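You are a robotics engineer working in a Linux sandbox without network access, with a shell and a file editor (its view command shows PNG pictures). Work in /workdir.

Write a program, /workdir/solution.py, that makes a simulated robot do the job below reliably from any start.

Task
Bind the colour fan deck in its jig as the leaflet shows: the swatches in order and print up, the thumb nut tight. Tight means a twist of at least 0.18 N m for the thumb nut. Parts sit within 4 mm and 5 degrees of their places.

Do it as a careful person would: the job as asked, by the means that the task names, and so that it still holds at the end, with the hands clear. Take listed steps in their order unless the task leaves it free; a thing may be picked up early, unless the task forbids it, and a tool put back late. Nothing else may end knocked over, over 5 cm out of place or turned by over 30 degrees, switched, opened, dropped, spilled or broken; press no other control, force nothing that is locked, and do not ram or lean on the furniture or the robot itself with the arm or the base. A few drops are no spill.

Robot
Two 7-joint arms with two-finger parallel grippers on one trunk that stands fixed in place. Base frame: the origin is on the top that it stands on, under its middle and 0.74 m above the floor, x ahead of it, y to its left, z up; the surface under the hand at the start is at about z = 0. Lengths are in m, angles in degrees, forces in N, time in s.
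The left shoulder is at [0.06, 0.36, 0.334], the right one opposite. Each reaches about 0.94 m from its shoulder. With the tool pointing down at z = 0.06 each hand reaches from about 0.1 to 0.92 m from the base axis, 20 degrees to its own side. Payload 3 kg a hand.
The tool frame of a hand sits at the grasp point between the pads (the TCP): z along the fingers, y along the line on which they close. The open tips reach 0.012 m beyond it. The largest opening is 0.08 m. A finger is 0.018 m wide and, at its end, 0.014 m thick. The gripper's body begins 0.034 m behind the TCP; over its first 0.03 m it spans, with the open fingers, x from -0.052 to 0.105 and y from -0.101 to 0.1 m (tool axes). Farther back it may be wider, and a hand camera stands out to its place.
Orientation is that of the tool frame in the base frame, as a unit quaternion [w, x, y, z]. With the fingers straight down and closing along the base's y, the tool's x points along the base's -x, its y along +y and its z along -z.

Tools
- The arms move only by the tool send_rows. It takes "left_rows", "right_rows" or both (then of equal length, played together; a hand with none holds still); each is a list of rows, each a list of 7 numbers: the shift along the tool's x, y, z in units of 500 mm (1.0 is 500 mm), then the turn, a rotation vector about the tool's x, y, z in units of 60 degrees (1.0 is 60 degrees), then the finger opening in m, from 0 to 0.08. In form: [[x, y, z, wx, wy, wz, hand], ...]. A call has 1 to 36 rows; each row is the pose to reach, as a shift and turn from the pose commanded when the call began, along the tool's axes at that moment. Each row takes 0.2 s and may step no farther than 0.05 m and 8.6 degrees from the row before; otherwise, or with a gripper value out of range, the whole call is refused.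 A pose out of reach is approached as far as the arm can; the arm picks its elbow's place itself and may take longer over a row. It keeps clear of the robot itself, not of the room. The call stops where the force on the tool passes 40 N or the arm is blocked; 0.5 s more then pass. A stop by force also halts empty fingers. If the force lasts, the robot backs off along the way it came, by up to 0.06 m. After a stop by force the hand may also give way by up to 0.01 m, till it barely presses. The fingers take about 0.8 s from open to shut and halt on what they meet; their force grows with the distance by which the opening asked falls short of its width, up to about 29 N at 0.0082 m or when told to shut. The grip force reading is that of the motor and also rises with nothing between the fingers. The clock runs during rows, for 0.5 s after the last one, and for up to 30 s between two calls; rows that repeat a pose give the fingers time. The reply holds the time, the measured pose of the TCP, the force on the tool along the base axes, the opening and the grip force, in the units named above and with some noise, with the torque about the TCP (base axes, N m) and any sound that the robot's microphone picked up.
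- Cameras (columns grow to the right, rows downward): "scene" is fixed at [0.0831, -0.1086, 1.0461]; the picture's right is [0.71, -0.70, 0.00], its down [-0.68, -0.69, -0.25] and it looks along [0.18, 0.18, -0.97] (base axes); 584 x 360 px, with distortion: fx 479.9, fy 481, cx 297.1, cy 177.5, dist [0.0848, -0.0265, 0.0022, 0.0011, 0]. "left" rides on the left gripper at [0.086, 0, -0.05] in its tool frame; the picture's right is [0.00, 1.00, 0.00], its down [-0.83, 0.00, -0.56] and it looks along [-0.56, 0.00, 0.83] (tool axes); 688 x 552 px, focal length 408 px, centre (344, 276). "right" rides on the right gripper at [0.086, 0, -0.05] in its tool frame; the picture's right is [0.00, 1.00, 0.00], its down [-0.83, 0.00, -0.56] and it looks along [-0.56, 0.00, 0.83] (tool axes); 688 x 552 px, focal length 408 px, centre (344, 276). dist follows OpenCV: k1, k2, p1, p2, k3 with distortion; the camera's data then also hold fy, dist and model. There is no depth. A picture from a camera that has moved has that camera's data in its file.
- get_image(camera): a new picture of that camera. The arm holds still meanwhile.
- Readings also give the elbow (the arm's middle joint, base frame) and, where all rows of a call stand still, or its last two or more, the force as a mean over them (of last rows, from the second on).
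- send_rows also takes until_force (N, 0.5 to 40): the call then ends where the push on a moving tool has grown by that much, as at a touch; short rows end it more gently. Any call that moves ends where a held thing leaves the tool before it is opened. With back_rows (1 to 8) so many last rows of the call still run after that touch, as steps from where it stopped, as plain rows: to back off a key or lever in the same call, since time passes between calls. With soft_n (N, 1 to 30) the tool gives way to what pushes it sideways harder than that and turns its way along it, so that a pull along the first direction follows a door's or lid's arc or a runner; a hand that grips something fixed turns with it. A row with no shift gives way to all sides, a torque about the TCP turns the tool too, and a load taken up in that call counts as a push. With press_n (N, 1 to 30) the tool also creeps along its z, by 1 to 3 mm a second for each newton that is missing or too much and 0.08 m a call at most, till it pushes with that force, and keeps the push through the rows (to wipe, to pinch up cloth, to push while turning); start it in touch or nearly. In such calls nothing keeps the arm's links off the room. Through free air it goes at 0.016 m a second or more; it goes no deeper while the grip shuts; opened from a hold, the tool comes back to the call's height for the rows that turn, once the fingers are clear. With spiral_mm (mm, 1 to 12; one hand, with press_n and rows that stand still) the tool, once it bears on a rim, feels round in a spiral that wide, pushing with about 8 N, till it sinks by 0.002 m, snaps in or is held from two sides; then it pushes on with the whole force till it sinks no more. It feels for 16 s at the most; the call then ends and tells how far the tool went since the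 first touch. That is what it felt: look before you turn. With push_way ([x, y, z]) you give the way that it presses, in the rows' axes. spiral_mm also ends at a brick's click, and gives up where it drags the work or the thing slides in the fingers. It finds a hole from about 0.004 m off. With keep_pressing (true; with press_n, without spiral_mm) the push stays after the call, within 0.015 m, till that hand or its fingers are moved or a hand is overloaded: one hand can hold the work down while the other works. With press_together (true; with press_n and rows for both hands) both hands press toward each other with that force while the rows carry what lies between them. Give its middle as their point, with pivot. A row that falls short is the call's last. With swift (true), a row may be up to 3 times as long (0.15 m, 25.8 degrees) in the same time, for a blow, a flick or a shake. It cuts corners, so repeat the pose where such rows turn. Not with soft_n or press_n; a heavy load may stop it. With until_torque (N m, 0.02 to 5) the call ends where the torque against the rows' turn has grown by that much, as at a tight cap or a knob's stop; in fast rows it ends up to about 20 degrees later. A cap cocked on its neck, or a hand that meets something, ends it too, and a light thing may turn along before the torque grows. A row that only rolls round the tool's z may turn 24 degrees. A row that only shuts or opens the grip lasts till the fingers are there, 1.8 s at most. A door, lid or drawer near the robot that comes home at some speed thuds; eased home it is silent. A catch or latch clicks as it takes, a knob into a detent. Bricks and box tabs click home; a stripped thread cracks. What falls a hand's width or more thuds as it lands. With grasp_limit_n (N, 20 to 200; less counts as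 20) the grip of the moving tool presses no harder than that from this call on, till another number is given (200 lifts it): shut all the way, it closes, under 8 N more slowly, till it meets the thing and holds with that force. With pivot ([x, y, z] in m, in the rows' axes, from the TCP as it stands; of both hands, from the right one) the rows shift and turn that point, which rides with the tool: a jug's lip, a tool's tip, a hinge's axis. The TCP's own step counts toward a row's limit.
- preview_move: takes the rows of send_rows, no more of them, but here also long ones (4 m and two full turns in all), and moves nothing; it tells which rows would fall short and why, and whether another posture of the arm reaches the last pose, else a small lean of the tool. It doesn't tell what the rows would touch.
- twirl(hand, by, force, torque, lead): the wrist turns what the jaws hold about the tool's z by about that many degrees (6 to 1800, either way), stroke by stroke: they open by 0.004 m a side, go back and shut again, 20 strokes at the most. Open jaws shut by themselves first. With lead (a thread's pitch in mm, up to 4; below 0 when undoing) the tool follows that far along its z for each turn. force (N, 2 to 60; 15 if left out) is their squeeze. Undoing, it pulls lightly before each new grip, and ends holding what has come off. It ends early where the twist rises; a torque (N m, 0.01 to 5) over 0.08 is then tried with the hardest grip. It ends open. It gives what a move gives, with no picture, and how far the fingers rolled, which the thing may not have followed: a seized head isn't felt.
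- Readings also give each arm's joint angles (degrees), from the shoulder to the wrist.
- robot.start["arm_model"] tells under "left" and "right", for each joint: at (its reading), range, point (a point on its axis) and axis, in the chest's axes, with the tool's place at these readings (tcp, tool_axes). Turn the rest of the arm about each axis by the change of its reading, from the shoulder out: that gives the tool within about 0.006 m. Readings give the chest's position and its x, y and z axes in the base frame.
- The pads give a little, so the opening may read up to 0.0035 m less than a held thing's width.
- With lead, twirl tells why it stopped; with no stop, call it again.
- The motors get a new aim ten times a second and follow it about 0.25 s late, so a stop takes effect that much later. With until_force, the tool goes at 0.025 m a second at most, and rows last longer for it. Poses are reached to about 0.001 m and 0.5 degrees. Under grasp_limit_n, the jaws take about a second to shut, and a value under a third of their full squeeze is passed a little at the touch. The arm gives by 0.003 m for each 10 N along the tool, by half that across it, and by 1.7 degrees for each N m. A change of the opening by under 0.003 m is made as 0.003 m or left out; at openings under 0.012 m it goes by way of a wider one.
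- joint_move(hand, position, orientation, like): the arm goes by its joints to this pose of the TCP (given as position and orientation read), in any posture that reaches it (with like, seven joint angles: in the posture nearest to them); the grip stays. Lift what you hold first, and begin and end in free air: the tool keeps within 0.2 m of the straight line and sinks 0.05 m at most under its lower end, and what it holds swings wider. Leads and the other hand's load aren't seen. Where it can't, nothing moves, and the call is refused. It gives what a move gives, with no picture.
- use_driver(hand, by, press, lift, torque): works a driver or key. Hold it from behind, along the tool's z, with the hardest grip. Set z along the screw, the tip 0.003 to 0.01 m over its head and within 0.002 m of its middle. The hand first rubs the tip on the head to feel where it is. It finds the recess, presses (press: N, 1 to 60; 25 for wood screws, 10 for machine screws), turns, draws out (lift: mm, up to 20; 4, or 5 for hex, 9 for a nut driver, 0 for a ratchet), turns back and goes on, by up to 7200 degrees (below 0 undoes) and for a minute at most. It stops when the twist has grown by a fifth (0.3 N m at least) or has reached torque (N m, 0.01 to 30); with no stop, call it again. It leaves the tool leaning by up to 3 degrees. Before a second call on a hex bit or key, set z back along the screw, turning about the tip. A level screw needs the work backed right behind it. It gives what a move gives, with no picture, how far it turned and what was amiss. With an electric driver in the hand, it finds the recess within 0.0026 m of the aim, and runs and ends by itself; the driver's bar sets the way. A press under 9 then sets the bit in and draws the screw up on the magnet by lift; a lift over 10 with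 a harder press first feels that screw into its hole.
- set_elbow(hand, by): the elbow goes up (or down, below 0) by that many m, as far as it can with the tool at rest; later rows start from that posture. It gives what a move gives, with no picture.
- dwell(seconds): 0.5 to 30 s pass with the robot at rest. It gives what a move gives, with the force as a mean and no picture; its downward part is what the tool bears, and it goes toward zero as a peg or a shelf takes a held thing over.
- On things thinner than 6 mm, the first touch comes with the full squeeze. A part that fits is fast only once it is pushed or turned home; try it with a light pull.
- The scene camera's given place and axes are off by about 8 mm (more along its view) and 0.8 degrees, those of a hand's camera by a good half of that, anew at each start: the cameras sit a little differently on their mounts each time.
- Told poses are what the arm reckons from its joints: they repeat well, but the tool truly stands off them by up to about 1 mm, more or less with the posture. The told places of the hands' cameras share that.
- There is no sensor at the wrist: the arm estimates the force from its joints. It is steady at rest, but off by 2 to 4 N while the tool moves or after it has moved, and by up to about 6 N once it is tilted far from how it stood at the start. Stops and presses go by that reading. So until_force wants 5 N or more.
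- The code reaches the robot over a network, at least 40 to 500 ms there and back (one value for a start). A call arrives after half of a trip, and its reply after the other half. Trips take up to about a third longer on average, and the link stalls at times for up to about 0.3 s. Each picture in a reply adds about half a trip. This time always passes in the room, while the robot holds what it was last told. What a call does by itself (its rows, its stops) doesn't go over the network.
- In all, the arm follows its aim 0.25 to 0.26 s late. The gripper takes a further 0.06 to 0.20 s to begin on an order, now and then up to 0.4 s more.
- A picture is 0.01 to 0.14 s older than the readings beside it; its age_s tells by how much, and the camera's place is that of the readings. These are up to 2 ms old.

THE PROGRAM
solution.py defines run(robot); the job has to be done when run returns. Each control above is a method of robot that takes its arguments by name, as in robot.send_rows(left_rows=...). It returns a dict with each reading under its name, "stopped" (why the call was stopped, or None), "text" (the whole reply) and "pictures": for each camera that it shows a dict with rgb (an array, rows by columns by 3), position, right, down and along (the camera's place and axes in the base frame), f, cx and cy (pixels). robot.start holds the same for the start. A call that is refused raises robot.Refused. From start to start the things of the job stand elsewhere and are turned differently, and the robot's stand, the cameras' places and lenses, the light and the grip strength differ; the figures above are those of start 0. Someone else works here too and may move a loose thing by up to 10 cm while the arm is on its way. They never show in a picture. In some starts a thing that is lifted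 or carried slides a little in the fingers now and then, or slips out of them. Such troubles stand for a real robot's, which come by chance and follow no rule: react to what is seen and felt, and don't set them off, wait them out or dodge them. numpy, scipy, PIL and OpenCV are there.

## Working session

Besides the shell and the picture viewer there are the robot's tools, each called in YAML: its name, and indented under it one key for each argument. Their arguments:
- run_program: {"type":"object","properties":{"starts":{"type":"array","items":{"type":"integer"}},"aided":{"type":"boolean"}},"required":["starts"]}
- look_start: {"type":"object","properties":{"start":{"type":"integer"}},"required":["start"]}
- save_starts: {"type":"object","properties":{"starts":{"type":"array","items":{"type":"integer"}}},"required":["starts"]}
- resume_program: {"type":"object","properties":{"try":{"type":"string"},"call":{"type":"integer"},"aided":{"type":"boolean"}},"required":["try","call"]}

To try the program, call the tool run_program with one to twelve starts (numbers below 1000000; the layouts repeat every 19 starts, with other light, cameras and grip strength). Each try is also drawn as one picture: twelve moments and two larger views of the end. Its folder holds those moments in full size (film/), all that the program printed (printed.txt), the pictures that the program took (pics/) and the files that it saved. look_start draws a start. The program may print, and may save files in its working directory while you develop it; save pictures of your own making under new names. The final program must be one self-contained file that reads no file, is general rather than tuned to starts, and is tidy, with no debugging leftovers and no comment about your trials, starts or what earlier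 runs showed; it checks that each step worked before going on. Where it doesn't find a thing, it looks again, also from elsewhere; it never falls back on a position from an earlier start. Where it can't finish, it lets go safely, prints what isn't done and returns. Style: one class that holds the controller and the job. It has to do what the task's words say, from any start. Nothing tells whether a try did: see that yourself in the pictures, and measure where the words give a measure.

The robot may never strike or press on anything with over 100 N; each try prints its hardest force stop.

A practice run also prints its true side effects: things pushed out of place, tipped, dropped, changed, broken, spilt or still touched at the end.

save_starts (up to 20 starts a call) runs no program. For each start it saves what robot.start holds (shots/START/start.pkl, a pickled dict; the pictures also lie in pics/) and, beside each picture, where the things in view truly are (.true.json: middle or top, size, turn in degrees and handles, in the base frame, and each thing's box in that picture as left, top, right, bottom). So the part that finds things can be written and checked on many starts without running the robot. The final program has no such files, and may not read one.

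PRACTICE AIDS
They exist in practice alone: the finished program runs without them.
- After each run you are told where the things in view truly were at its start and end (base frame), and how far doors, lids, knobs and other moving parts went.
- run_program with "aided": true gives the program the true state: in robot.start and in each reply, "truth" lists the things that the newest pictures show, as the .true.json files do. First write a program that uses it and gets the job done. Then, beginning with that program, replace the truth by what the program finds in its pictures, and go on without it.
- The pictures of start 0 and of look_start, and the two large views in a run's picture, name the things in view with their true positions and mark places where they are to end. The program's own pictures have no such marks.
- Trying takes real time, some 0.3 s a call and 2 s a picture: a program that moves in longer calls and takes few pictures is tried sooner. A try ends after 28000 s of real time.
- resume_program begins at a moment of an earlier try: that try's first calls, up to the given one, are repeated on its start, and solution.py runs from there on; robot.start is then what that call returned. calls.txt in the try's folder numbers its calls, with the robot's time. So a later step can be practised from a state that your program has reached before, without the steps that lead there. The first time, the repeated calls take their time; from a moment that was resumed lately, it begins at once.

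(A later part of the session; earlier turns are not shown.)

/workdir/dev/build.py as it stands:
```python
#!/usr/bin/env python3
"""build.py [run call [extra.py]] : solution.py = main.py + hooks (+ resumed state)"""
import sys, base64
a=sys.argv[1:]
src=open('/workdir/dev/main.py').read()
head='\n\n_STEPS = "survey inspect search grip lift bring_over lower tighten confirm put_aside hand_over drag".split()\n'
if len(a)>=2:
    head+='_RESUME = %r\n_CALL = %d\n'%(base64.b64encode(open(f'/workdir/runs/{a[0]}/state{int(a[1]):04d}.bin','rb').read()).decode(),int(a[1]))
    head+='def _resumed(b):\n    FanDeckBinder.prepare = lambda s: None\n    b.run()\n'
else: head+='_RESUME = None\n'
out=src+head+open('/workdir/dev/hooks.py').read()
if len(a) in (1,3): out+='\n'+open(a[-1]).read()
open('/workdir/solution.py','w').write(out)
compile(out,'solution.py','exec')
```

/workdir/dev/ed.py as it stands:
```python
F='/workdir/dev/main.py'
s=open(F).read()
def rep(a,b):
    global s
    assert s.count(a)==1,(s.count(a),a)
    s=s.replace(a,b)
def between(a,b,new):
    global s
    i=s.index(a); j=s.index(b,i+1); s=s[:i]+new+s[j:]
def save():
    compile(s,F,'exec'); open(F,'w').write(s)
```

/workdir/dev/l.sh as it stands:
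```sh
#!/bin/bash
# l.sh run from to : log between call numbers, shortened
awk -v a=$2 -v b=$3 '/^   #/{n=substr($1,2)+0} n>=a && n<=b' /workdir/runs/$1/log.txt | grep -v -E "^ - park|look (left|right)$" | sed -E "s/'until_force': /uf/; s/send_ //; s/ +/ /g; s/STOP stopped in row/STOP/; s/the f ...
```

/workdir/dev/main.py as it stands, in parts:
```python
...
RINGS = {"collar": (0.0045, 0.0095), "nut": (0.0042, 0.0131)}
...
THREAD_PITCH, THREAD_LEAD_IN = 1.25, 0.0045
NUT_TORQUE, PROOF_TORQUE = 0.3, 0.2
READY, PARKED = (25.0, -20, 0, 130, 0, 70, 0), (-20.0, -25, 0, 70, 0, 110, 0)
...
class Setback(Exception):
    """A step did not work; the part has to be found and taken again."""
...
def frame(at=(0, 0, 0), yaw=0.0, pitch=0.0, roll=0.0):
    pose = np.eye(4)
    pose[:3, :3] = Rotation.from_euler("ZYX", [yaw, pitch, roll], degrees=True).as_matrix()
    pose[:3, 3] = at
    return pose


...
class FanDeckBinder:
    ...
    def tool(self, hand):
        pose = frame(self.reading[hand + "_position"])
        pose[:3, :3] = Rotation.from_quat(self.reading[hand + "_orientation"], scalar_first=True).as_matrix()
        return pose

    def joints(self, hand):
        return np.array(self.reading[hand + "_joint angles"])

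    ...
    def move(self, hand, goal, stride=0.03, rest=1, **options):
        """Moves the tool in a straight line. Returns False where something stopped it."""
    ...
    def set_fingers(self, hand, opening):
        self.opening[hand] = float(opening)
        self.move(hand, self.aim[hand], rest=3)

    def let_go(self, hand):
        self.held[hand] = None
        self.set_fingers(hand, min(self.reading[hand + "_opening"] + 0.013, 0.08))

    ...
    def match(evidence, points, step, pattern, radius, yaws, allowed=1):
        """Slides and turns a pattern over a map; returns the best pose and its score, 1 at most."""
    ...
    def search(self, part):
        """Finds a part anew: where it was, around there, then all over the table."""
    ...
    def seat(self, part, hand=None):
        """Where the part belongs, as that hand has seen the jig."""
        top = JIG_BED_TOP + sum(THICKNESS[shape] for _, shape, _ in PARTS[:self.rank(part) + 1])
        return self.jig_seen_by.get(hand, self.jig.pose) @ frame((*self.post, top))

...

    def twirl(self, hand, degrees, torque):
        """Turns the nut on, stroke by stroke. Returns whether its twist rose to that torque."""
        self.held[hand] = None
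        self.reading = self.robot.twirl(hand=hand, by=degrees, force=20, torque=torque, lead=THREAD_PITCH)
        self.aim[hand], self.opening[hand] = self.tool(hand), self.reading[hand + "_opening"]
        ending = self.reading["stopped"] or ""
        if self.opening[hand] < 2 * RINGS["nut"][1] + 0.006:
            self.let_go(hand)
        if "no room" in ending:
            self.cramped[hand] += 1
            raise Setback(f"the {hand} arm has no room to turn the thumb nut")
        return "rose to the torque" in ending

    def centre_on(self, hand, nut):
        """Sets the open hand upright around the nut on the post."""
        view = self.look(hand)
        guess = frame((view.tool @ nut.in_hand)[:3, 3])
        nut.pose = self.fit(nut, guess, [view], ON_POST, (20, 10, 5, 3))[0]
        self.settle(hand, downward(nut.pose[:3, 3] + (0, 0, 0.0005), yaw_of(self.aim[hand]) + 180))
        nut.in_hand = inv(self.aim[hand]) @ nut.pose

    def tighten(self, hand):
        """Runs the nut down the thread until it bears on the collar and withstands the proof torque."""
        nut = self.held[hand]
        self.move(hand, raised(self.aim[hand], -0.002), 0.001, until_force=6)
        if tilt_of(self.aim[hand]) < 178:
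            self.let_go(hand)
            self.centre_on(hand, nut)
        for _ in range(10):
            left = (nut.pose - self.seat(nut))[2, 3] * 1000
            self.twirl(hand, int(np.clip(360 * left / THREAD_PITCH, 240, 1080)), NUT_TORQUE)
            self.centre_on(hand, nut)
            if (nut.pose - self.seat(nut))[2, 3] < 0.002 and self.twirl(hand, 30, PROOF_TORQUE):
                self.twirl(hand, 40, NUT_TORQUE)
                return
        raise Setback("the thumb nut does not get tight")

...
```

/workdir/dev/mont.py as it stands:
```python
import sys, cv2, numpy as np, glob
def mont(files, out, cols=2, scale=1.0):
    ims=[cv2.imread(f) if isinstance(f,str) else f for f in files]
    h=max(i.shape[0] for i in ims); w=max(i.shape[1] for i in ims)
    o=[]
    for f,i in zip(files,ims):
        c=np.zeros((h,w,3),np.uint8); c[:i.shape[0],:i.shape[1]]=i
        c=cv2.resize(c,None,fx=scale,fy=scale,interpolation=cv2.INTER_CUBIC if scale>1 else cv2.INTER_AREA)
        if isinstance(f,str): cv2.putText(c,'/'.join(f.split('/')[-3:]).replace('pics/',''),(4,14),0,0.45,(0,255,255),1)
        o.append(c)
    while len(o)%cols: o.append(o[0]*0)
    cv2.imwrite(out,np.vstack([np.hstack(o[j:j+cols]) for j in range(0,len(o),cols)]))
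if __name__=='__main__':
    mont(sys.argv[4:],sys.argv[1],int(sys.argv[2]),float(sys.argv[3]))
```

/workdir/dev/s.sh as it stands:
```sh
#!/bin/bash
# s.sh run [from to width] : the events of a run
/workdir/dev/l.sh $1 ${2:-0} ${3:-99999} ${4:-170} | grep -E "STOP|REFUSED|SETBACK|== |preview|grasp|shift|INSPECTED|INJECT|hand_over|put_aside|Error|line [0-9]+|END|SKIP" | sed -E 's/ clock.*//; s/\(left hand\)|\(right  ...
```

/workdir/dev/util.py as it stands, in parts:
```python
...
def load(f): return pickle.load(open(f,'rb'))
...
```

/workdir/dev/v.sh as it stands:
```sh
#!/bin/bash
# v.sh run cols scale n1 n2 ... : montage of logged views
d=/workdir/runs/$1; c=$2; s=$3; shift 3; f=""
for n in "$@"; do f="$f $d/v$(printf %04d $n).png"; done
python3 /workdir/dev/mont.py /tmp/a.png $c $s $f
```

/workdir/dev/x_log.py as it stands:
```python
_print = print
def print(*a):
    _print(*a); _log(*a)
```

```bash
cd /workdir/dev; grep TQ ../runs/037_start26/log.txt; grep -i -E "sound|heard" ../runs/037_start26/log.txt | head; ./l.sh 037_start26 395 430 | grep -v TQ | head -12
```

```text
TQ open tool yaw -38.8 Tz -0.02 nut 162.0 cover -90.0
TQ free 3 tool yaw -41.9 Tz -0.04 nut 162.0 cover -90.0
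TQ free 3 tool yaw -44.6 Tz 0.02 nut 162.0 cover -90.0
TQ free -3 tool yaw -41.9 Tz 0.0 nut 162.0 cover -90.0
TQ free -3 tool yaw -39.2 Tz 0.04 nut 162.0 cover -90.0
TQ shut tool yaw -38.6 Tz -0.01 nut 162.0 cover -90.0
TQ step 3 tool yaw -41.4 Tz 0.27 nut 161.0 cover -91.0
TQ step 3 tool yaw -44.3 Tz 0.27 nut 158.0 cover -91.0
TQ step 3 tool yaw -47.2 Tz 0.3 nut 156.0 cover -91.0
TQ step 3 tool yaw -50.1 Tz 0.19 nut 153.0 cover -91.0
TQ step 3 tool yaw -53.1 Tz 0.24 nut 150.0 cover -91.0
TQ step 3 tool yaw -56.1 Tz 0.4 nut 147.0 cover -91.0
TQ step 3 tool yaw -58.9 Tz 0.39 nut 145.0 cover -91.0
TQ step 3 tool yaw -61.8 Tz 0.31 nut 142.0 cover -91.0
TQ step 3 tool yaw -65.1 Tz 0.2 nut 139.0 cover -91.0
TQ step 3 tool yaw -67.8 Tz 0.31 nut 136.0 cover -91.0
TQ step 3 tool yaw -70.9 Tz 0.38 nut 134.0 cover -91.0
TQ step 3 tool yaw -74.0 Tz 0.41 nut 134.0 cover -91.0
TQ step 3 tool yaw -77.0 Tz 0.33 nut 133.0 cover -91.0
TQ step 3 tool yaw -80.2 Tz 0.47 nut 132.0 cover -91.0
TQ step 3 tool yaw -83.0 Tz 0.27 nut 132.0 cover -91.0
TQ step 3 tool yaw -86.4 Tz 0.28 nut 131.0 cover -91.0
TQ step -3 tool yaw -84.2 Tz -0.03 nut 132.0 cover -91.0
TQ step -3 tool yaw -80.9 Tz 0.03 nut 132.0 cover -91.0
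TQ step -3 tool yaw -77.7 Tz 0.09 nut 132.0 cover -90.0
TQ step -3 tool yaw -74.7 Tz 0.01 nut 132.0 cover -91.0
TQ step -3 tool yaw -71.9 Tz -0.1 nut 132.0 cover -91.0
TQ step -3 tool yaw -69.5 Tz -0.08 nut 133.0 cover -90.0
TQ step -3 tool yaw -66.7 Tz -0.17 nut 135.0 cover -90.0
TQ step -3 tool yaw -63.8 Tz -0.23 nut 137.0 cover -90.0
TQ step -3 tool yaw -60.9 Tz -0.26 nut 140.0 cover -89.0
TQ step -3 tool yaw -57.6 Tz -0.15 nut 143.0 cover -89.0
TQ step -3 tool yaw -54.8 Tz -0.15 nut 146.0 cover -89.0
TQ step -3 tool yaw -51.6 Tz -0.12 nut 149.0 cover -89.0
TQ step -3 tool yaw -48.6 Tz -0.08 nut 152.0 cover -89.0
TQ step -3 tool yaw -45.3 Tz -0.11 nut 156.0 cover -89.0
TQ step -3 tool yaw -42.3 Tz -0.2 nut 159.0 cover -89.0
TQ step -3 tool yaw -39.3 Tz -0.06 nut 162.0 cover -89.0
 #395 1047s dwell r {'seconds': 0.6} at [ 362.5 -468.9 833.9] F [-0.3, 3.4, 0.0] op 0.0802 g 0 
 #397 1049s l at [287.8 -79.5 80.3] F [-0.2, 1.3, -1.6] op 0.0243 g 37 
 #398 1050s dwell r {'seconds': 0.6} at [ 362.5 -468.8 833.9] F [-0.3, 3.5, 0.0] op 0.0802 g 0 
 #400 1052s l at [287.8 -79.5 80.3] F [-0.2, 0.5, -1.8] op 0.0243 g 38 
 #401 1053s dwell r {'seconds': 0.6} at [ 362.5 -468.9 833.9] F [-0.3, 3.5, 0.0] op 0.0802 g 0 
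 #403 1055s l at [287.8 -79.5 80.3] F [-0.3, 1.1, -1.4] op 0.0243 g 37 
 #404 1057s dwell r {'seconds': 0.6} at [ 362.5 -468.9 833.9] F [-0.4, 3.5, -0.1] op 0.0802 g 0 
 #406 1058s l at [287.8 -79.5 80.3] F [-0.3, 1.9, -1.3] op 0.0243 g 37 
 #407 1060s dwell r {'seconds': 0.6} at [ 362.5 -468.9 833.9] F [-0.5, 3.5, 0.0] op 0.0802 g 0 
 #409 1062s l at [287.8 -79.5 80.3] F [-0.1, 1.4, -1.6] op 0.0243 g 37 
 #410 1063s dwell r {'seconds': 0.6} at [ 362.5 -468.8 833.9] F [-0.4, 3.5, -0.1] op 0.0802 g 0 
 #412 1065s l at [287.8 -79.5 80.3] F [-0.8, 0.3, -2.2] op 0.0243 g 37 
```

```bash
cd /workdir/dev; python3 - <<'E'
from ed import *
rep("NUT_TORQUE, PROOF_TORQUE = 0.3, 0.2","SNUG, TIGHT = 0.3, 0.18")
between("    def twirl(self","    def centre_on(self",'''    def twirl(self, hand, degrees):
        """Runs the nut on with a light grip, stroke by stroke, and leaves the fingers open."""
        self.held[hand] = None
        self.reading = self.robot.twirl(hand=hand, by=degrees, force=20, torque=TWIRL_STOP, lead=THREAD_PITCH)
        self.aim[hand], self.opening[hand] = self.tool(hand), self.reading[hand + "_opening"]
        ending = self.reading["stopped"] or ""
        if self.opening[hand] < 2 * RINGS["nut"][1] + 0.006:
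            self.let_go(hand)
        if "no room" in ending:
            self.cramped[hand] += 1
            raise Setback(f"the {hand} arm has no room to turn the thumb nut")

    def wrench(self, hand):
        """Turns the nut with the hardest grip, till the fingers slide on it. Returns the twist (N m)."""
        def mean_twist(turns):
            twists = []
            for turn in turns:
                self.move(hand, start @ frame(yaw=turn))
                twists.append(self.reading[hand + "_wrist_torque"][2])
            return np.mean(twists[1:])

        roll = self.joints(hand)[6]
        start = self.aim[hand] @ frame(yaw=np.clip(roll, -170, 40) - roll)
        self.move(hand, start)
        self.set_fingers(hand, 0.0)
        loaded = mean_twist(range(15, 61, 5))
        self.let_go(hand)
        return loaded - mean_twist(range(56, -1, -7))

''')
rep("SNUG, TIGHT = 0.3, 0.18","TWIRL_STOP, TIGHT = 0.3, 0.18")
rep('''240, 1080)), NUT_TORQUE)''','''240, 1080)))''')
rep('''            if (nut.pose - self.seat(nut))[2, 3] < 0.002 and self.twirl(hand, 30, PROOF_TORQUE):
                self.twirl(hand, 40, NUT_TORQUE)
                return
''','''            if (nut.pose - self.seat(nut))[2, 3] < 0.002 and self.wrench(hand) > TIGHT:
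                twist = self.wrench(hand)
                if twist > TIGHT:
                    print(f"The thumb nut bears a twist of {twist:.2f} N m.")
                    return
''')
rep("until it bears on the collar and withstands the proof torque.","until it bears on the collar and measures tight twice running.")
save()
E
./build.py x_log.py
```

```text
(no output)
```

run_program:
  starts: [38,41,44,47,48,49,50,51,54,55,56]
  aided: true

```text
start 38: the program ran to its end; ended at 907 s after 501 calls; force stops 0; side effects: none; picture: runs/038_start38/film.png
truly, at the start (base frame, m): back cover middle [0.391, 0.036, 0.044], turned -124.0 degrees; purple swatch middle [0.363, 0.155, 0.016], turned -89.0 degrees; blue swatch middle [0.297, -0.227, 0.016], turned -84.0 degrees; teal swatch middle [0.202, 0.227, 0.016], turned 91.0 degrees; green swatch middle [0.456, -0.209, 0.016], turned -84.0 degrees; yellow swatch middle [0.205, 0.077, 0.016], turned -89.0 degrees; orange swatch middle [0.362, 0.23, 0.016], turned -89.0 degrees; red swatch middle [0.305, -0.301, 0.016], turned 96.0 degrees; pink swatch middle [0.203, 0.152, 0.016], turned -89.0 degrees; front cover middle [0.448, -0.135, 0.016], turned -84.0 degrees; spacer collar middle [0.332, 0.31, 0.005], turned -29.0 degrees; thumb nut middle [0.464, -0.284, 0.012], turned 96.0 degrees; leaflet middle [0.638, -0.011, 0.133], turned -91.0 degrees; ribbed drying board middle [0.376, -0.218, 0.007], turned -84.0 degrees; orange tester pot middle [0.404, -0.391, 0.026], turned -120.0 degrees; ribbed drying board middle [0.283, 0.153, 0.007], turned -89.0 degrees
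truly, at the end (base frame, m): back cover middle [0.335, -0.031, 0.048], turned -90.0 degrees; purple swatch middle [0.335, -0.03, 0.024], turned -90.0 degrees; blue swatch middle [0.334, -0.03, 0.028], turned -90.0 degrees; teal swatch middle [0.335, -0.03, 0.032], turned -90.0 degrees; green swatch middle [0.335, -0.03, 0.036], turned -90.0 degrees; yellow swatch middle [0.335, -0.03, 0.04], turned -90.0 degrees; orange swatch middle [0.335, -0.03, 0.044], turned -90.0 degrees; red swatch middle [0.335, -0.03, 0.048], turned -90.0 degrees; pink swatch middle [0.335, -0.03, 0.052], turned -90.0 degrees; front cover middle [0.334, -0.03, 0.056], turned -90.0 degrees; spacer collar middle [0.287, -0.03, 0.062], turned -22.0 degrees; thumb nut middle [0.287, -0.03, 0.073], turned 147.0 degrees
Trying again: the thumb nut is no longer where it was.
The thumb nut bears a twist of 0.19 N m.
The fan deck is bound.

start 41: the program ran to its end; ended at 1069 s after 593 calls; force stops 0; side effects: none; picture: runs/038_start41/film.png
truly, at the start (base frame, m): back cover middle [0.414, -0.187, 0.035], turned 92.0 degrees; purple swatch middle [0.336, 0.077, 0.016], turned -99.0 degrees; blue swatch middle [0.287, -0.316, 0.016], turned -90.0 degrees; teal swatch middle [0.189, 0.175, 0.016], turned 81.0 degrees; green swatch middle [0.447, -0.315, 0.016], turned -90.0 degrees; yellow swatch middle [0.167, 0.027, 0.016], turned -99.0 degrees; orange swatch middle [0.347, 0.151, 0.016], turned -99.0 degrees; red swatch middle [0.287, -0.391, 0.016], turned 90.0 degrees; pink swatch middle [0.178, 0.101, 0.016], turned -99.0 degrees; front cover middle [0.447, -0.24, 0.016], turned -90.0 degrees; spacer collar middle [0.466, -0.045, 0.005], turned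 -99.0 degrees; thumb nut middle [0.447, -0.39, 0.012], turned 90.0 degrees; ribbed drying board middle [0.367, -0.316, 0.007], turned -90.0 degrees; leaflet middle [0.623, -0.095, 0.133], turned -90.0 degrees; orange tester pot middle [0.404, -0.491, 0.026], turned -120.0 degrees; sign arch middle [0.479, -0.57, 0.048], turned -90.0 degrees
truly, at the end (base frame, m): back cover middle [0.336, -0.13, 0.048], turned -91.0 degrees; purple swatch middle [0.336, -0.13, 0.024], turned -91.0 degrees; blue swatch middle [0.336, -0.13, 0.028], turned -91.0 degrees; teal swatch middle [0.336, -0.129, 0.032], turned -91.0 degrees; green swatch middle [0.336, -0.129, 0.036], turned -90.0 degrees; yellow swatch middle [0.336, -0.129, 0.04], turned -91.0 degrees; orange swatch middle [0.335, -0.129, 0.044], turned -91.0 degrees; red swatch middle [0.335, -0.13, 0.048], turned -91.0 degrees; pink swatch middle [0.336, -0.13, 0.052], turned -91.0 degrees; front cover middle [0.336, -0.13, 0.056], turned -91.0 degrees; spacer collar middle [0.288, -0.128, 0.062], turned -93.0 degrees; thumb nut middle [0.288, -0.129, 0.073], turned -116.0 degrees
Trying again: the spacer collar is not between the fingers.
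Trying again: something is in the way beside the thumb nut.
The thumb nut bears a twist of 0.32 N m.
The fan deck is bound.

start 44: the program ran to its end; ended at 1287 s after 612 calls; force stops 0; side effects: none; picture: runs/038_start44/film.png
truly, at the start (base frame, m): back cover middle [0.243, -0.081, 0.045], turned -80.0 degrees; purple swatch middle [0.403, 0.278, 0.016], turned -72.0 degrees; blue swatch middle [0.273, -0.17, 0.016], turned -90.0 degrees; teal swatch middle [0.227, 0.299, 0.016], turned 108.0 degrees; green swatch middle [0.433, -0.17, 0.016], turned -90.0 degrees; yellow swatch middle [0.274, 0.157, 0.016], turned -72.0 degrees; orange swatch middle [0.379, 0.349, 0.016], turned -72.0 degrees; red swatch middle [0.273, -0.245, 0.016], turned 90.0 degrees; pink swatch middle [0.251, 0.228, 0.016], turned -72.0 degrees; front cover middle [0.433, -0.095, 0.016], turned -90.0 degrees; spacer collar middle [0.512, 0.0, 0.005], turned 147.0 degrees; thumb nut middle [0.138, -0.215, 0.007], turned -45.0 degrees; leaflet middle [0.639, 0.02, 0.133], turned -90.0 degrees; ribbed drying board middle [0.327, 0.253, 0.007], turned -72.0 degrees; ribbed drying board middle [0.353, -0.17, 0.007], turned -90.0 degrees; orange tester pot middle [0.404, -0.341, 0.026], turned -120.0 degrees
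truly, at the end (base frame, m): back cover middle [0.334, 0.02, 0.048], turned -91.0 degrees; purple swatch middle [0.334, 0.021, 0.024], turned -90.0 degrees; blue swatch middle [0.334, 0.02, 0.028], turned -90.0 degrees; teal swatch middle [0.335, 0.02, 0.032], turned -90.0 degrees; green swatch middle [0.334, 0.02, 0.036], turned -90.0 degrees; yellow swatch middle [0.335, 0.02, 0.04], turned -90.0 degrees; orange swatch middle [0.334, 0.02, 0.044], turned -90.0 degrees; red swatch middle [0.334, 0.02, 0.048], turned -90.0 degrees; pink swatch middle [0.334, 0.02, 0.052], turned -90.0 degrees; front cover middle [0.335, 0.02, 0.056], turned -91.0 degrees; spacer collar middle [0.286, 0.02, 0.062], turned -57.0 degrees; thumb nut middle [0.287, 0.021, 0.073], turned -27.0 degrees
Trying again: the spacer collar is not between the fingers.
Trying again: the spacer collar is no longer where it was.
The thumb nut bears a twist of 0.35 N m.
The fan deck is bound.

start 47: the program ran to its end; ended at 1551 s after 868 calls; force stops 0; side effects: none; picture: runs/038_start47/film.png
truly, at the start (base frame, m): back cover middle [0.178, -0.243, 0.039], turned -47.0 degrees; purple swatch middle [0.459, 0.082, 0.016], turned -96.0 degrees; blue swatch middle [0.254, -0.322, 0.016], turned -90.0 degrees; teal swatch middle [0.307, 0.173, 0.016], turned 84.0 degrees; green swatch middle [0.414, -0.323, 0.016], turned -90.0 degrees; yellow swatch middle [0.292, 0.024, 0.016], turned -96.0 degrees; orange swatch middle [0.466, 0.157, 0.016], turned -96.0 degrees; red swatch middle [0.254, -0.397, 0.016], turned 90.0 degrees; pink swatch middle [0.3, 0.098, 0.016], turned -96.0 degrees; front cover middle [0.415, -0.248, 0.016], turned -90.0 degrees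; spacer collar middle [0.196, 0.109, 0.005], turned -31.0 degrees; thumb nut middle [0.346, -0.192, 0.007], turned -120.0 degrees; leaflet middle [0.639, -0.13, 0.133], turned -90.0 degrees; orange tester pot middle [0.404, -0.491, 0.026], turned -120.0 degrees; ribbed drying board middle [0.334, -0.322, 0.007], turned -90.0 degrees; sign arch middle [0.479, -0.57, 0.048], turned -90.0 degrees
truly, at the end (base frame, m): back cover middle [0.334, -0.13, 0.048], turned -91.0 degrees; purple swatch middle [0.334, -0.13, 0.024], turned -91.0 degrees; blue swatch middle [0.335, -0.13, 0.028], turned -91.0 degrees; teal swatch middle [0.334, -0.129, 0.032], turned -91.0 degrees; green swatch middle [0.335, -0.13, 0.036], turned -90.0 degrees; yellow swatch middle [0.335, -0.13, 0.04], turned -90.0 degrees; orange swatch middle [0.335, -0.13, 0.044], turned -90.0 degrees; red swatch middle [0.334, -0.13, 0.048], turned -90.0 degrees; pink swatch middle [0.335, -0.13, 0.052], turned -90.0 degrees; front cover middle [0.334, -0.13, 0.056], turned -91.0 degrees; spacer collar middle [0.287, -0.129, 0.062], turned -138.0 degrees; thumb nut middle [0.287, -0.129, 0.073], turned 80.0 degrees
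Trying again: the thumb nut does not get tight.
The thumb nut bears a twist of 0.23 N m.
The fan deck is bound.

start 48: the program ran to its end; ended at 1544 s after 749 calls; force stops 0; side effects: none; picture: runs/038_start48/film.png
truly, at the start (base frame, m): back cover middle [0.194, -0.242, 0.045], turned -58.0 degrees; purple swatch middle [0.362, 0.138, 0.016], turned -65.0 degrees; blue swatch middle [0.237, -0.319, 0.016], turned -92.0 degrees; teal swatch middle [0.185, 0.139, 0.016], turned 115.0 degrees; green swatch middle [0.397, -0.326, 0.016], turned -92.0 degrees; yellow swatch middle [0.248, 0.003, 0.016], turned -65.0 degrees; orange swatch middle [0.33, 0.206, 0.016], turned -65.0 degrees; red swatch middle [0.234, -0.394, 0.016], turned 88.0 degrees; pink swatch middle [0.216, 0.071, 0.016], turned -65.0 degrees; front cover middle [0.4, -0.251, 0.016], turned -92.0 degrees; spacer collar middle [0.453, -0.151, 0.005], turned -150.0 degrees; thumb nut middle [0.556, -0.407, 0.007], turned 77.0 degrees; leaflet middle [0.59, -0.125, 0.133], turned -87.0 degrees; ribbed drying board middle [0.317, -0.323, 0.007], turned -92.0 degrees; ribbed drying board middle [0.289, 0.104, 0.007], turned -65.0 degrees; orange tester pot middle [0.404, -0.491, 0.026], turned -120.0 degrees
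truly, at the end (base frame, m): back cover middle [0.335, -0.13, 0.048], turned -91.0 degrees; purple swatch middle [0.335, -0.13, 0.024], turned -91.0 degrees; blue swatch middle [0.335, -0.13, 0.028], turned -91.0 degrees; teal swatch middle [0.335, -0.13, 0.032], turned -91.0 degrees; green swatch middle [0.335, -0.129, 0.036], turned -91.0 degrees; yellow swatch middle [0.335, -0.13, 0.04], turned -91.0 degrees; orange swatch middle [0.335, -0.13, 0.044], turned -91.0 degrees; red swatch middle [0.336, -0.129, 0.048], turned -91.0 degrees; pink swatch middle [0.335, -0.13, 0.052], turned -91.0 degrees; front cover middle [0.336, -0.13, 0.056], turned -91.0 degrees; spacer collar middle [0.288, -0.13, 0.062], turned -170.0 degrees; thumb nut middle [0.288, -0.129, 0.073], turned 176.0 degrees
Trying again: the back cover is not between the fingers.
The thumb nut bears a twist of 0.21 N m.
The fan deck is bound.

start 49: the program ran to its end; ended at 1044 s after 610 calls; force stops 0; side effects: none; picture: runs/038_start49/film.png
truly, at the start (base frame, m): purple swatch middle [0.379, 0.108, 0.016], turned -91.0 degrees; blue swatch middle [0.257, -0.277, 0.016], turned -89.0 degrees; teal swatch middle [0.22, 0.185, 0.016], turned 89.0 degrees; green swatch middle [0.417, -0.274, 0.016], turned -89.0 degrees; yellow swatch middle [0.218, 0.035, 0.016], turned -91.0 degrees; orange swatch middle [0.38, 0.183, 0.016], turned -91.0 degrees; red swatch middle [0.258, -0.352, 0.016], turned 91.0 degrees; pink swatch middle [0.219, 0.11, 0.016], turned -91.0 degrees; front cover middle [0.415, -0.199, 0.016], turned -89.0 degrees; spacer collar middle [0.545, 0.229, 0.005], turned -103.0 degrees; thumb nut middle [0.451, -0.096, 0.007], turned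 -20.0 degrees; leaflet middle [0.622, -0.079, 0.133], turned -89.0 degrees; sign arch middle [0.479, -0.52, 0.048], turned -90.0 degrees; orange tester pot middle [0.404, -0.441, 0.026], turned -120.0 degrees
truly, at the end (base frame, m): back cover middle [0.334, -0.08, 0.048], turned -91.0 degrees; purple swatch middle [0.334, -0.08, 0.024], turned -91.0 degrees; blue swatch middle [0.335, -0.08, 0.028], turned -90.0 degrees; teal swatch middle [0.334, -0.08, 0.032], turned -90.0 degrees; green swatch middle [0.334, -0.08, 0.036], turned -90.0 degrees; yellow swatch middle [0.335, -0.08, 0.04], turned -91.0 degrees; orange swatch middle [0.334, -0.079, 0.044], turned -90.0 degrees; red swatch middle [0.335, -0.08, 0.048], turned -90.0 degrees; pink swatch middle [0.334, -0.08, 0.052], turned -91.0 degrees; front cover middle [0.334, -0.08, 0.056], turned -91.0 degrees; spacer collar middle [0.287, -0.079, 0.062], turned -47.0 degrees; thumb nut middle [0.287, -0.079, 0.073], turned -94.0 degrees
Trying again: the back cover sits askew in the fingers.
Trying again: the red swatch is not between the fingers.
Trying again: the pink swatch is not between the fingers.
The thumb nut bears a twist of 0.26 N m.
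The fan deck is bound.

start 50: the program ran to its end; ended at 984 s after 520 calls; force stops 0; side effects: none; picture: runs/038_start50/film.png
truly, at the start (base frame, m): back cover middle [0.21, -0.117, 0.039], turned -11.0 degrees; purple swatch middle [0.357, 0.138, 0.016], turned -91.0 degrees; blue swatch middle [0.245, -0.277, 0.016], turned -92.0 degrees; teal swatch middle [0.199, 0.217, 0.016], turned 89.0 degrees; green swatch middle [0.404, -0.281, 0.016], turned -92.0 degrees; yellow swatch middle [0.195, 0.067, 0.016], turned -91.0 degrees; orange swatch middle [0.359, 0.213, 0.016], turned -91.0 degrees; red swatch middle [0.243, -0.352, 0.016], turned 88.0 degrees; pink swatch middle [0.197, 0.142, 0.016], turned -91.0 degrees; front cover middle [0.406, -0.206, 0.016], turned -92.0 degrees; spacer collar middle [0.129, -0.118, 0.005], turned 4.0 degrees; thumb nut middle [0.404, -0.336, 0.012], turned -112.0 degrees; leaflet middle [0.598, -0.067, 0.133], turned -88.0 degrees; orange tester pot middle [0.404, -0.441, 0.026], turned -120.0 degrees; sign arch middle [0.479, -0.52, 0.048], turned -90.0 degrees; ribbed drying board middle [0.325, -0.279, 0.007], turned -92.0 degrees
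truly, at the end (base frame, m): back cover middle [0.334, -0.08, 0.048], turned -91.0 degrees; purple swatch middle [0.335, -0.08, 0.024], turned -91.0 degrees; blue swatch middle [0.334, -0.08, 0.028], turned -91.0 degrees; teal swatch middle [0.335, -0.08, 0.032], turned -91.0 degrees; green swatch middle [0.334, -0.079, 0.036], turned -91.0 degrees; yellow swatch middle [0.335, -0.08, 0.04], turned -91.0 degrees; orange swatch middle [0.334, -0.08, 0.044], turned -91.0 degrees; red swatch middle [0.335, -0.079, 0.048], turned -91.0 degrees; pink swatch middle [0.333, -0.08, 0.052], turned -91.0 degrees; front cover middle [0.335, -0.08, 0.056], turned -91.0 degrees; spacer collar middle [0.287, -0.079, 0.062], turned -175.0 degrees; thumb nut middle [0.287, -0.079, 0.073], turned -41.0 degrees
The thumb nut bears a twist of 0.42 N m.
The fan deck is bound.

start 51: the program ran to its end; ended at 1131 s after 722 calls; force stops 0; side effects: none; picture: runs/038_start51/film.png
truly, at the start (base frame, m): back cover middle [0.168, 0.02, 0.031], turned 2.0 degrees; purple swatch middle [0.438, 0.162, 0.016], turned -91.0 degrees; blue swatch middle [0.233, -0.216, 0.016], turned -94.0 degrees; teal swatch middle [0.279, 0.239, 0.016], turned 89.0 degrees; green swatch middle [0.392, -0.228, 0.016], turned -94.0 degrees; yellow swatch middle [0.277, 0.089, 0.016], turned -91.0 degrees; orange swatch middle [0.439, 0.237, 0.016], turned -91.0 degrees; red swatch middle [0.227, -0.291, 0.016], turned 86.0 degrees; pink swatch middle [0.278, 0.164, 0.016], turned -91.0 degrees; front cover middle [0.398, -0.153, 0.016], turned -94.0 degrees; spacer collar middle [0.283, 0.037, 0.005], turned 106.0 degrees; thumb nut middle [0.501, 0.002, 0.007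], turned -101.0 degrees; leaflet middle [0.636, -0.092, 0.133], turned -91.0 degrees; ribbed drying board middle [0.358, 0.163, 0.007], turned -91.0 degrees; ribbed drying board middle [0.312, -0.222, 0.007], turned -94.0 degrees; orange tester pot middle [0.404, -0.391, 0.026], turned -120.0 degrees
truly, at the end (base frame, m): back cover middle [0.334, -0.03, 0.048], turned -91.0 degrees; purple swatch middle [0.335, -0.03, 0.024], turned -90.0 degrees; blue swatch middle [0.335, -0.03, 0.028], turned -90.0 degrees; teal swatch middle [0.335, -0.03, 0.032], turned -90.0 degrees; green swatch middle [0.334, -0.029, 0.036], turned -91.0 degrees; yellow swatch middle [0.335, -0.03, 0.04], turned -90.0 degrees; orange swatch middle [0.334, -0.03, 0.044], turned -90.0 degrees; red swatch middle [0.334, -0.03, 0.048], turned -91.0 degrees; pink swatch middle [0.335, -0.03, 0.052], turned -90.0 degrees; front cover middle [0.335, -0.03, 0.056], turned -91.0 degrees; spacer collar middle [0.287, -0.029, 0.062], turned -131.0 degrees; thumb nut middle [0.287, -0.029, 0.073], turned -137.0 degrees
Trying again: the thumb nut does not get tight.
The thumb nut bears a twist of 0.23 N m.
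The fan deck is bound.

start 54: the program ran to its end; ended at 1012 s after 611 calls; force stops 1, the hardest at 41 N; side effects: none; picture: runs/038_start54/film.png
truly, at the start (base frame, m): back cover middle [0.265, -0.236, 0.044], turned -131.0 degrees; purple swatch middle [0.444, 0.106, 0.016], turned -82.0 degrees; blue swatch middle [0.239, -0.325, 0.016], turned -90.0 degrees; teal swatch middle [0.276, 0.16, 0.016], turned 98.0 degrees; green swatch middle [0.399, -0.325, 0.016], turned -90.0 degrees; yellow swatch middle [0.296, 0.011, 0.016], turned -82.0 degrees; orange swatch middle [0.435, 0.181, 0.016], turned -82.0 degrees; red swatch middle [0.239, -0.4, 0.016], turned 90.0 degrees; pink swatch middle [0.286, 0.085, 0.016], turned -82.0 degrees; front cover middle [0.398, -0.25, 0.016], turned -90.0 degrees; spacer collar middle [0.479, -0.137, 0.005], turned -133.0 degrees; thumb nut middle [0.399, -0.4, 0.012], turned 90.0 degrees; ribbed drying board middle [0.365, 0.096, 0.007], turned -82.0 degrees; leaflet middle [0.637, -0.123, 0.133], turned -88.0 degrees; sign arch middle [0.479, -0.57, 0.048], turned -90.0 degrees; orange tester pot middle [0.404, -0.491, 0.026], turned -120.0 degrees
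truly, at the end (base frame, m): back cover middle [0.336, -0.132, 0.049], turned -91.0 degrees; purple swatch middle [0.336, -0.13, 0.025], turned -91.0 degrees; blue swatch middle [0.335, -0.13, 0.029], turned -90.0 degrees; teal swatch middle [0.336, -0.13, 0.033], turned -90.0 degrees; green swatch middle [0.336, -0.13, 0.037], turned -90.0 degrees; yellow swatch middle [0.336, -0.13, 0.041], turned -90.0 degrees; orange swatch middle [0.335, -0.13, 0.045], turned -88.0 degrees; red swatch middle [0.336, -0.131, 0.049], turned -88.0 degrees; pink swatch middle [0.337, -0.131, 0.053], turned -88.0 degrees; front cover middle [0.336, -0.131, 0.057], turned -88.0 degrees; spacer collar middle [0.288, -0.133, 0.063], turned -148.0 degrees; thumb nut middle [0.288, -0.133, 0.074], turned -93.0 degrees
The thumb nut bears a twist of 0.25 N m.
The fan deck is bound.

start 55: the program ran to its end; ended at 7309 s after 3823 calls; force stops 0; side effects: none; picture: runs/038_start55/film.png
truly, at the start (base frame, m): back cover middle [0.368, -0.058, 0.031], turned -83.0 degrees; purple swatch middle [0.411, 0.119, 0.016], turned -74.0 degrees; blue swatch middle [0.253, -0.315, 0.016], turned -90.0 degrees; teal swatch middle [0.236, 0.147, 0.016], turned 106.0 degrees; green swatch middle [0.413, -0.315, 0.016], turned -90.0 degrees; yellow swatch middle [0.278, 0.003, 0.016], turned -74.0 degrees; orange swatch middle [0.39, 0.191, 0.016], turned -74.0 degrees; red swatch middle [0.253, -0.39, 0.016], turned 90.0 degrees; pink swatch middle [0.257, 0.075, 0.016], turned -74.0 degrees; front cover middle [0.412, -0.24, 0.016], turned -90.0 degrees; spacer collar middle [0.204, -0.131, 0.005], turned -3.0 degrees; thumb nut middle [0.579, -0.427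, 0.007], turned -144.0 degrees; leaflet middle [0.62, -0.133, 0.133], turned -94.0 degrees; ribbed drying board middle [0.334, 0.097, 0.007], turned -74.0 degrees; ribbed drying board middle [0.333, -0.315, 0.007], turned -90.0 degrees; orange tester pot middle [0.404, -0.491, 0.026], turned -120.0 degrees
truly, at the end (base frame, m): back cover middle [0.336, -0.13, 0.048], turned -89.0 degrees; purple swatch middle [0.336, -0.13, 0.024], turned -89.0 degrees; blue swatch middle [0.336, -0.13, 0.028], turned -89.0 degrees; teal swatch middle [0.335, -0.13, 0.032], turned -90.0 degrees; green swatch middle [0.335, -0.13, 0.036], turned -89.0 degrees; yellow swatch middle [0.335, -0.13, 0.04], turned -90.0 degrees; orange swatch middle [0.336, -0.13, 0.044], turned -89.0 degrees; red swatch middle [0.335, -0.13, 0.048], turned -90.0 degrees; pink swatch middle [0.336, -0.13, 0.052], turned -90.0 degrees; front cover middle [0.336, -0.131, 0.056], turned -90.0 degrees; spacer collar middle [0.289, -0.131, 0.062], turned -178.0 degrees; thumb nut middle [0.288, -0.131, 0.073], turned -120.0 degrees
Trying again: the back cover sits askew in the fingers.
Trying again: the thumb nut is no longer where it was.
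Trying again: the thumb nut does not get tight.
Trying again: the thumb nut does not get tight.
Trying again: the thumb nut does not get tight.
Trying again: the thumb nut does not get tight.
Trying again: the thumb nut does not get tight.
Trying again: the thumb nut does not get tight.
Trying again: the thumb nut does not get tight.
Trying again: the thumb nut does not get tight.
Trying again: the thumb nut does not get tight.
Trying again: the thumb nut does not get tight.
Trying again: the thumb nut does not get tight.
The thumb nut bears a twist of 0.24 N m.
The fan deck is bound.

start 56: the program ran to its end; ended at 1140 s after 624 calls; force stops 0; side effects: none; picture: runs/038_start56/film.png
truly, at the start (base frame, m): back cover middle [0.159, -0.066, 0.035], turned -95.0 degrees; purple swatch middle [0.315, 0.155, 0.016], turned -97.0 degrees; blue swatch middle [0.249, -0.228, 0.016], turned -89.0 degrees; teal swatch middle [0.165, 0.249, 0.016], turned 83.0 degrees; green swatch middle [0.409, -0.226, 0.016], turned -89.0 degrees; yellow swatch middle [0.146, 0.101, 0.016], turned -97.0 degrees; orange swatch middle [0.324, 0.229, 0.016], turned -97.0 degrees; red swatch middle [0.25, -0.303, 0.016], turned 91.0 degrees; pink swatch middle [0.156, 0.175, 0.016], turned -97.0 degrees; front cover middle [0.408, -0.151, 0.016], turned -89.0 degrees; spacer collar middle [0.431, 0.112, 0.005], turned 42.0 degrees; thumb nut middle [0.434, -0.077, 0.007], turned -159.0 degrees; leaflet middle [0.593, 0.011, 0.133], turned -90.0 degrees; ribbed drying board middle [0.329, -0.227, 0.007], turned -89.0 degrees; orange tester pot middle [0.354, -0.391, 0.026], turned -120.0 degrees; sign arch middle [0.429, -0.47, 0.048], turned -90.0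 degrees
truly, at the end (base frame, m): back cover middle [0.285, -0.03, 0.048], turned -91.0 degrees; purple swatch middle [0.285, -0.03, 0.024], turned -91.0 degrees; blue swatch middle [0.284, -0.03, 0.028], turned -91.0 degrees; teal swatch middle [0.284, -0.029, 0.032], turned -91.0 degrees; green swatch middle [0.285, -0.03, 0.036], turned -91.0 degrees; yellow swatch middle [0.285, -0.03, 0.04], turned -90.0 degrees; orange swatch middle [0.284, -0.029, 0.044], turned -90.0 degrees; red swatch middle [0.284, -0.03, 0.048], turned -91.0 degrees; pink swatch middle [0.284, -0.03, 0.052], turned -91.0 degrees; front cover middle [0.285, -0.03, 0.056], turned -91.0 degrees; spacer collar middle [0.238, -0.03, 0.062], turned 8.0 degrees; thumb nut middle [0.237, -0.029, 0.073], turned 161.0 degrees
Trying again: the teal swatch sits askew in the fingers.
The thumb nut bears a twist of 0.19 N m.
The fan deck is bound.
```

```bash
cd /workdir/dev; python3 - <<'E'
from replay import *
import re
for s in (38,41,44,47,48,49,50,51,54,55,56):
    r=f'038_start{s}'
    L=open(f'../runs/{r}/log.txt').read().split('\n')
    i0=next(i for i,l in enumerate(L) if ' - tighten' in l)
    out=[]; g=[]
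    for i,l in enumerate(L[i0:],i0):
        m=re.match(r'\s+#(\d+) \d+s (\w+) (\w) .*op ([\d.]+) g (\d+)',l)
        if m and m[2]=='send_' and float(m[4])<0.028: g.append((int(m[5]),float(m[4])))
        elif m and g:
            if len(g)>5: out.append('W%d/%.1f'%(g[-1][0],g[-1][1]*1000))
            g=[]
        if m and m[2]=='twirl': out.append('T'+m[3]+re.search(r'rolled: ([\d.]+)',L[i+1])[1][:-2]+('!' if 'STOP' in l else ''))
        m=re.match(r'\s+#(\d+) look',l)
        if m:
            t=pickle.load(open(f'../runs/{r}/v{int(m[1]):04d}.pkl','rb'))[2]['thumb nut']; out.append('[%d z%d]'%(t['yaw'],t['centre'][2]*1000))
        if len(out)>44: break
    print(s,' '.join(out)); print()
E
./s.sh 038_start54 470 700 200
```

```text
38 Tr1080 [162 z77] Tr1080 [161 z73] W22/26.1 W22/26.4 [147 z73]

41 [-70 z81] Tl1080 [-69 z77] Tl990 [26 z74] W42/25.2 Tl102! [-89 z73] W42/24.5 W42/25.2 [-116 z73]

44 [25 z81] Tl1080 [27 z77] Tl970 [136 z74] W39/26.2 Tl127! [7 z73] W39/25.7 W39/25.9 [-27 z73]

47 [128 z81] Tl1080 [126 z77] Tl980 [-134 z74] W26/26.2 Tl135! [113 z73] W26/24.6 Tl59! [96 z73] W26/25.5 Tl240 [96 z73] W26/25.1 W26/25.3 Tl63! [93 z73] W26/26.2 Tl45! [91 z73] W26/26.2 Tl240 [90 z73] W26/26.2 Tl56! [89 z73] W26/26.2 Tl49! [88 z73] W26/26.2 W26/26.2 [86 z73] [86 z73] [86 z73] [86 z73] [86 z73] [86 z73] Tl22! [86 z73] W26/26.0 W25/25.3 Tl53! [84 z73] W26/26.2

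48 [-123 z81] Tr1080 [-123 z77] Tr1010 [-53 z73] W35/24.5 Tr21! [-141 z73] W35/24.5 Tr49! [-163 z73] W35/25.5 W35/25.7 Tr38! [-177 z73] W35/26.0 W35/25.7 Tr1! [179 z73] W35/26.0 W36/25.7 [176 z73]

49 Tl1080 [-58 z77] Tl1020 [1 z73] W42/25.8 Tl38! [-57 z73] W42/25.8 W42/25.8 [-94 z73]

50 Tl1080 [7 z77] Tl1000 [86 z73] W38/26.1 Tl127! [-14 z73] W38/25.4 W38/25.7 [-41 z73]

51 Tl1080 [-83 z77] Tl1000 [-5 z74] W22/26.4 Tl128! [-120 z73] W21/25.4 Tl2! [-128 z73] W21/26.2 Tl1! [-129 z73] W21/26.2 Tl1! [-130 z73] W20/26.2 Tl1! [-131 z73] W21/26.2 Tl1! [-132 z73] W21/26.2 Tl1! [-134 z73] W21/26.4 Tl0! [-135 z73] W21/26.2 [-135 z73] [-135 z73] [-135 z73] [-135 z73] [-135 z73] [-135 z73] Tl22! [-135 z73] W21/26.2 W21/26.2 [-137 z73]

54 [-41 z81] Tl1080 [-43 z77] Tl990 [46 z73] W21/26.4 Tl144! [-68 z73] W21/25.8 Tl2! [-70 z73] W21/25.8 W21/25.5 Tl2! [-80 z73] W21/25.8 W20/25.2 [-93 z74]

55 Tr1030 [12 z77] Tr900 [-169 z74] W21/25.8 Tr202! [-61 z73] W21/25.8 Tr2! [-64 z73] W21/26.3 Tr64! [-66 z73] W21/26.0 Tr1! [-68 z73] W21/26.3 Tr1! [-69 z73] W21/26.3 Tr134! [-71 z73] W21/26.3 W21/26.3 Tr1! [-73 z73] W21/26.3 Tr1! [-74 z73] W21/26.3 [-74 z73] [-74 z73] [-74 z73] [-74 z73] [-74 z73] [-74 z73] Tl2! [-75 z73] W22/24.6 Tl240 [-76 z73] W21/26.3 Tl106! [-77 z73] W21/26.3

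56 Tr950 [-13 z77] Tr900 [168 z74] W32/26.1 Tr324! [-174 z73] W32/24.4 Tr240 [168 z73] W33/25.7 W32/25.4 Tr240 [163 z73] W32/25.1 W32/25.7 [161 z73]

 #488 850s twirl l {'by': 403, 'force': 20, 'torque': 0.3, 'lead': 1.25} at [ 287.5 -129.6 80.1] F [-0.1, 1.0, 0.4] STOP the twist at the wrist rose to the torque asked for 
 #513 889s twirl l {'by': 240, 'force': 20, 'torque': 0.3, 'lead': 1.25} at [ 289.5 -131.1 74.5] F [-1.4, 0.9, 1.4] STOP the twist at the wrist rose to the torque asked for 
 #560 952s twirl l {'by': 240, 'force': 20, 'torque': 0.3, 'lead': 1.25} at [ 290.6 -132.8 72.9] F [-1.1, 0.3, -0.7] STOP the twist at the wrist rose to the torque asked for 
 #571 964s l at [ 287.7 -133.1 75.9] F [-2.1, 0.1, 1.7] STOP 2 : the force on the tool passed its limit at 41 N (the readings are from after the 
END calls 611
```

```bash
cd /workdir/dev; ./l.sh 038_start54 452 610 150 | grep -E "fit|twirl" | cut -c1-130; ./l.sh 038_start54 560 577 130 | grep -v fit; ls ../runs/038_start54 | grep -E "^v0(4[5-9]|5|6).*png" | tr '\n' ' '; ./v.sh 038_start54 3 0.6 489 514 561
```

```text
 fit thumb nut v[455] [288.1 -129.7 88.2 | -140.1 0.5 0.5] share 0.96 moved 0.0 mm 0.7 deg T [ 0.1 -0.7 0.7]
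 fit thumb nut v[458] [287.9 -129.6 88.6 | -0.0 -0.0 0.0] share 0.98 moved 0.6 mm 0.0 deg T [-0.1 0.4 1.1]
 #460 740s twirl l {'by': 1080, 'force': 20, 'torque': 0.3, 'lead': 1.25} at [ 287. -128.2 87. ] F [-0.5, -0.2, 0.0] op 0.0386 g 0
 fit thumb nut v[461] [288.2 -128.8 84.4 | -0.0 0.1 -0.0] share 0.64 moved 2.1 mm 0.1 deg T [1.2 0.2 0.9]
 #463 803s twirl l {'by': 1080, 'force': 20, 'torque': 0.3, 'lead': 1.25} at [ 285.9 -129. 84.4] F [-1.0, -0.5, 0.5] op 0.0386 g 0
 fit thumb nut v[464] [287.2 -130.4 81.4 | 0.0 0.0 0.0] share 0.78 moved 2.7 mm 0.0 deg T [ 0.2 -1.4 1.9]
 #488 850s twirl l {'by': 403, 'force': 20, 'torque': 0.3, 'lead': 1.25} at [ 287.5 -129.6 80.1] F [-0.1, 1.0, 0.4] op 0.0397 g 0 
 fit thumb nut v[489] [289.6 -130.7 74.3 | -0.0 0.0 -0.0] share 0.22 moved 5.1 mm 0.0 deg T [ 2.6 -1.7 -5.2]
 #513 889s twirl l {'by': 240, 'force': 20, 'torque': 0.3, 'lead': 1.25} at [ 289.5 -131.1 74.5] F [-1.4, 0.9, 1.4] op 0.0386 g 0 
 fit thumb nut v[514] [290.6 -132.2 73.5 | 0.0 0.0 0.0] share 0.00 moved 0.0 mm 0.0 deg T [ 2.6 -3.2 -6. ]
 #560 952s twirl l {'by': 240, 'force': 20, 'torque': 0.3, 'lead': 1.25} at [ 290.6 -132.8 72.9] F [-1.1, 0.3, -0.7] op 0.0397 g 0
 fit thumb nut v[561] [291.9 -132.8 73.7 | -0.0 -0.0 0.0] share 0.38 moved 1.8 mm 0.0 deg T [ 3.9 -3.8 -5.8]
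 fit jig v[608] [334.9 -129.5 0.0 | 0.0 -0.0 -0.0] share 0.87 moved 1.7 mm 0.2 deg 
 fit jig v[608] [334.9 -129.5 0.0 | -0.0 -0.0 -0.0] share 0.89 moved 1.7 mm 0.2 deg 
 fit thumb nut v[608] [288.7 -132.2 80.1 | -0.0 0.1 0.1] share 0.58 moved 2.8 mm 0.1 deg T [ 0.7 0.8 -0.4]
 #560 952s twirl l {'by': 240, 'force': 20, 'torque': 0.3, 'lead': 1.25} at [ 290.6 -132.8 72.9] F [-1.1, 0.3, -0.7] op 0.0397 g 0
 TEXT fingers rolled: 2.0 / strokes: 2 / stopped: the twist at the wrist rose to the torque asked for [0.09, -0.19, 0.07]
 #562 954s l at [ 291.8 -131.9 73.9] F [-1.0, 0.0, -0.9] op 0.0397 g 0 
 #563 955s l at [ 291.8 -131.9 73.9] F [-0.9, 0.0, -0.8] op 0.0397 g 0 
 #564 956s l at [ 290.6 -132.6 73.9] F [-3.7, -1.7, -0.1] op 0.0244 g 21 
 #565 958s l at [ 290.3 -134.7 74.4] F [-1.5, -6.9, 0.1] op 0.0258 g 21 
 #566 959s l at [ 290.1 -135.4 74.8] F [-3.3, -8.5, 0.5] op 0.0261 g 21 
 #567 960s l at [ 289.4 -136.1 74.9] F [-3.3, -9.2, 0.8] op 0.0258 g 21 
 #568 961s l at [ 288.5 -135.7 75.6] F [-10.4, -18.1, 0.4] op 0.0249 g 21 
 #569 962s l at [ 288.1 -131.7 75.3] F [-19.4, -13.9, 5.0] op 0.0258 g 21 
 #570 963s l at [ 288.1 -131.5 75.4] F [-27.9, -4.9, 9.7] op 0.0252 g 21 
 #571 964s l at [ 287.7 -133.1 75.9] F [-2.1, 0.1, 1.7] op 0.0246 g 21 STOP 2 (left hand): the force on the tool passed its limit 
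 #572 965s l at [ 287.5 -133.5 75.4] F [-11.9, 0.3, 3.7] op 0.0249 g 21 
 #573 966s l at [ 287.3 -133.4 75.9] F [-23.2, 0.8, 8.1] op 0.0252 g 21 
 #574 967s l at [ 287.1 -133.6 75.9] F [-31.6, -1.6, 12.6] op 0.0258 g 21 
 #575 970s l at [ 286.6 -133.7 75.7] F [-0.9, -0.4, 0.3] op 0.0389 g 0 
 #576 971s l at [ 300. -129.7 71.9] F [-15.5, 7.0, 7.8] op 0.0429 g 8 
 #577 972s l at [ 297.5 -133. 73.7] F [-3.0, 6.1, 5.8] op 0.0400 g 1 
v0451.png v0455.png v0458.png v0461.png v0464.png v0489.png v0514.png v0561.png v0608.png 
```

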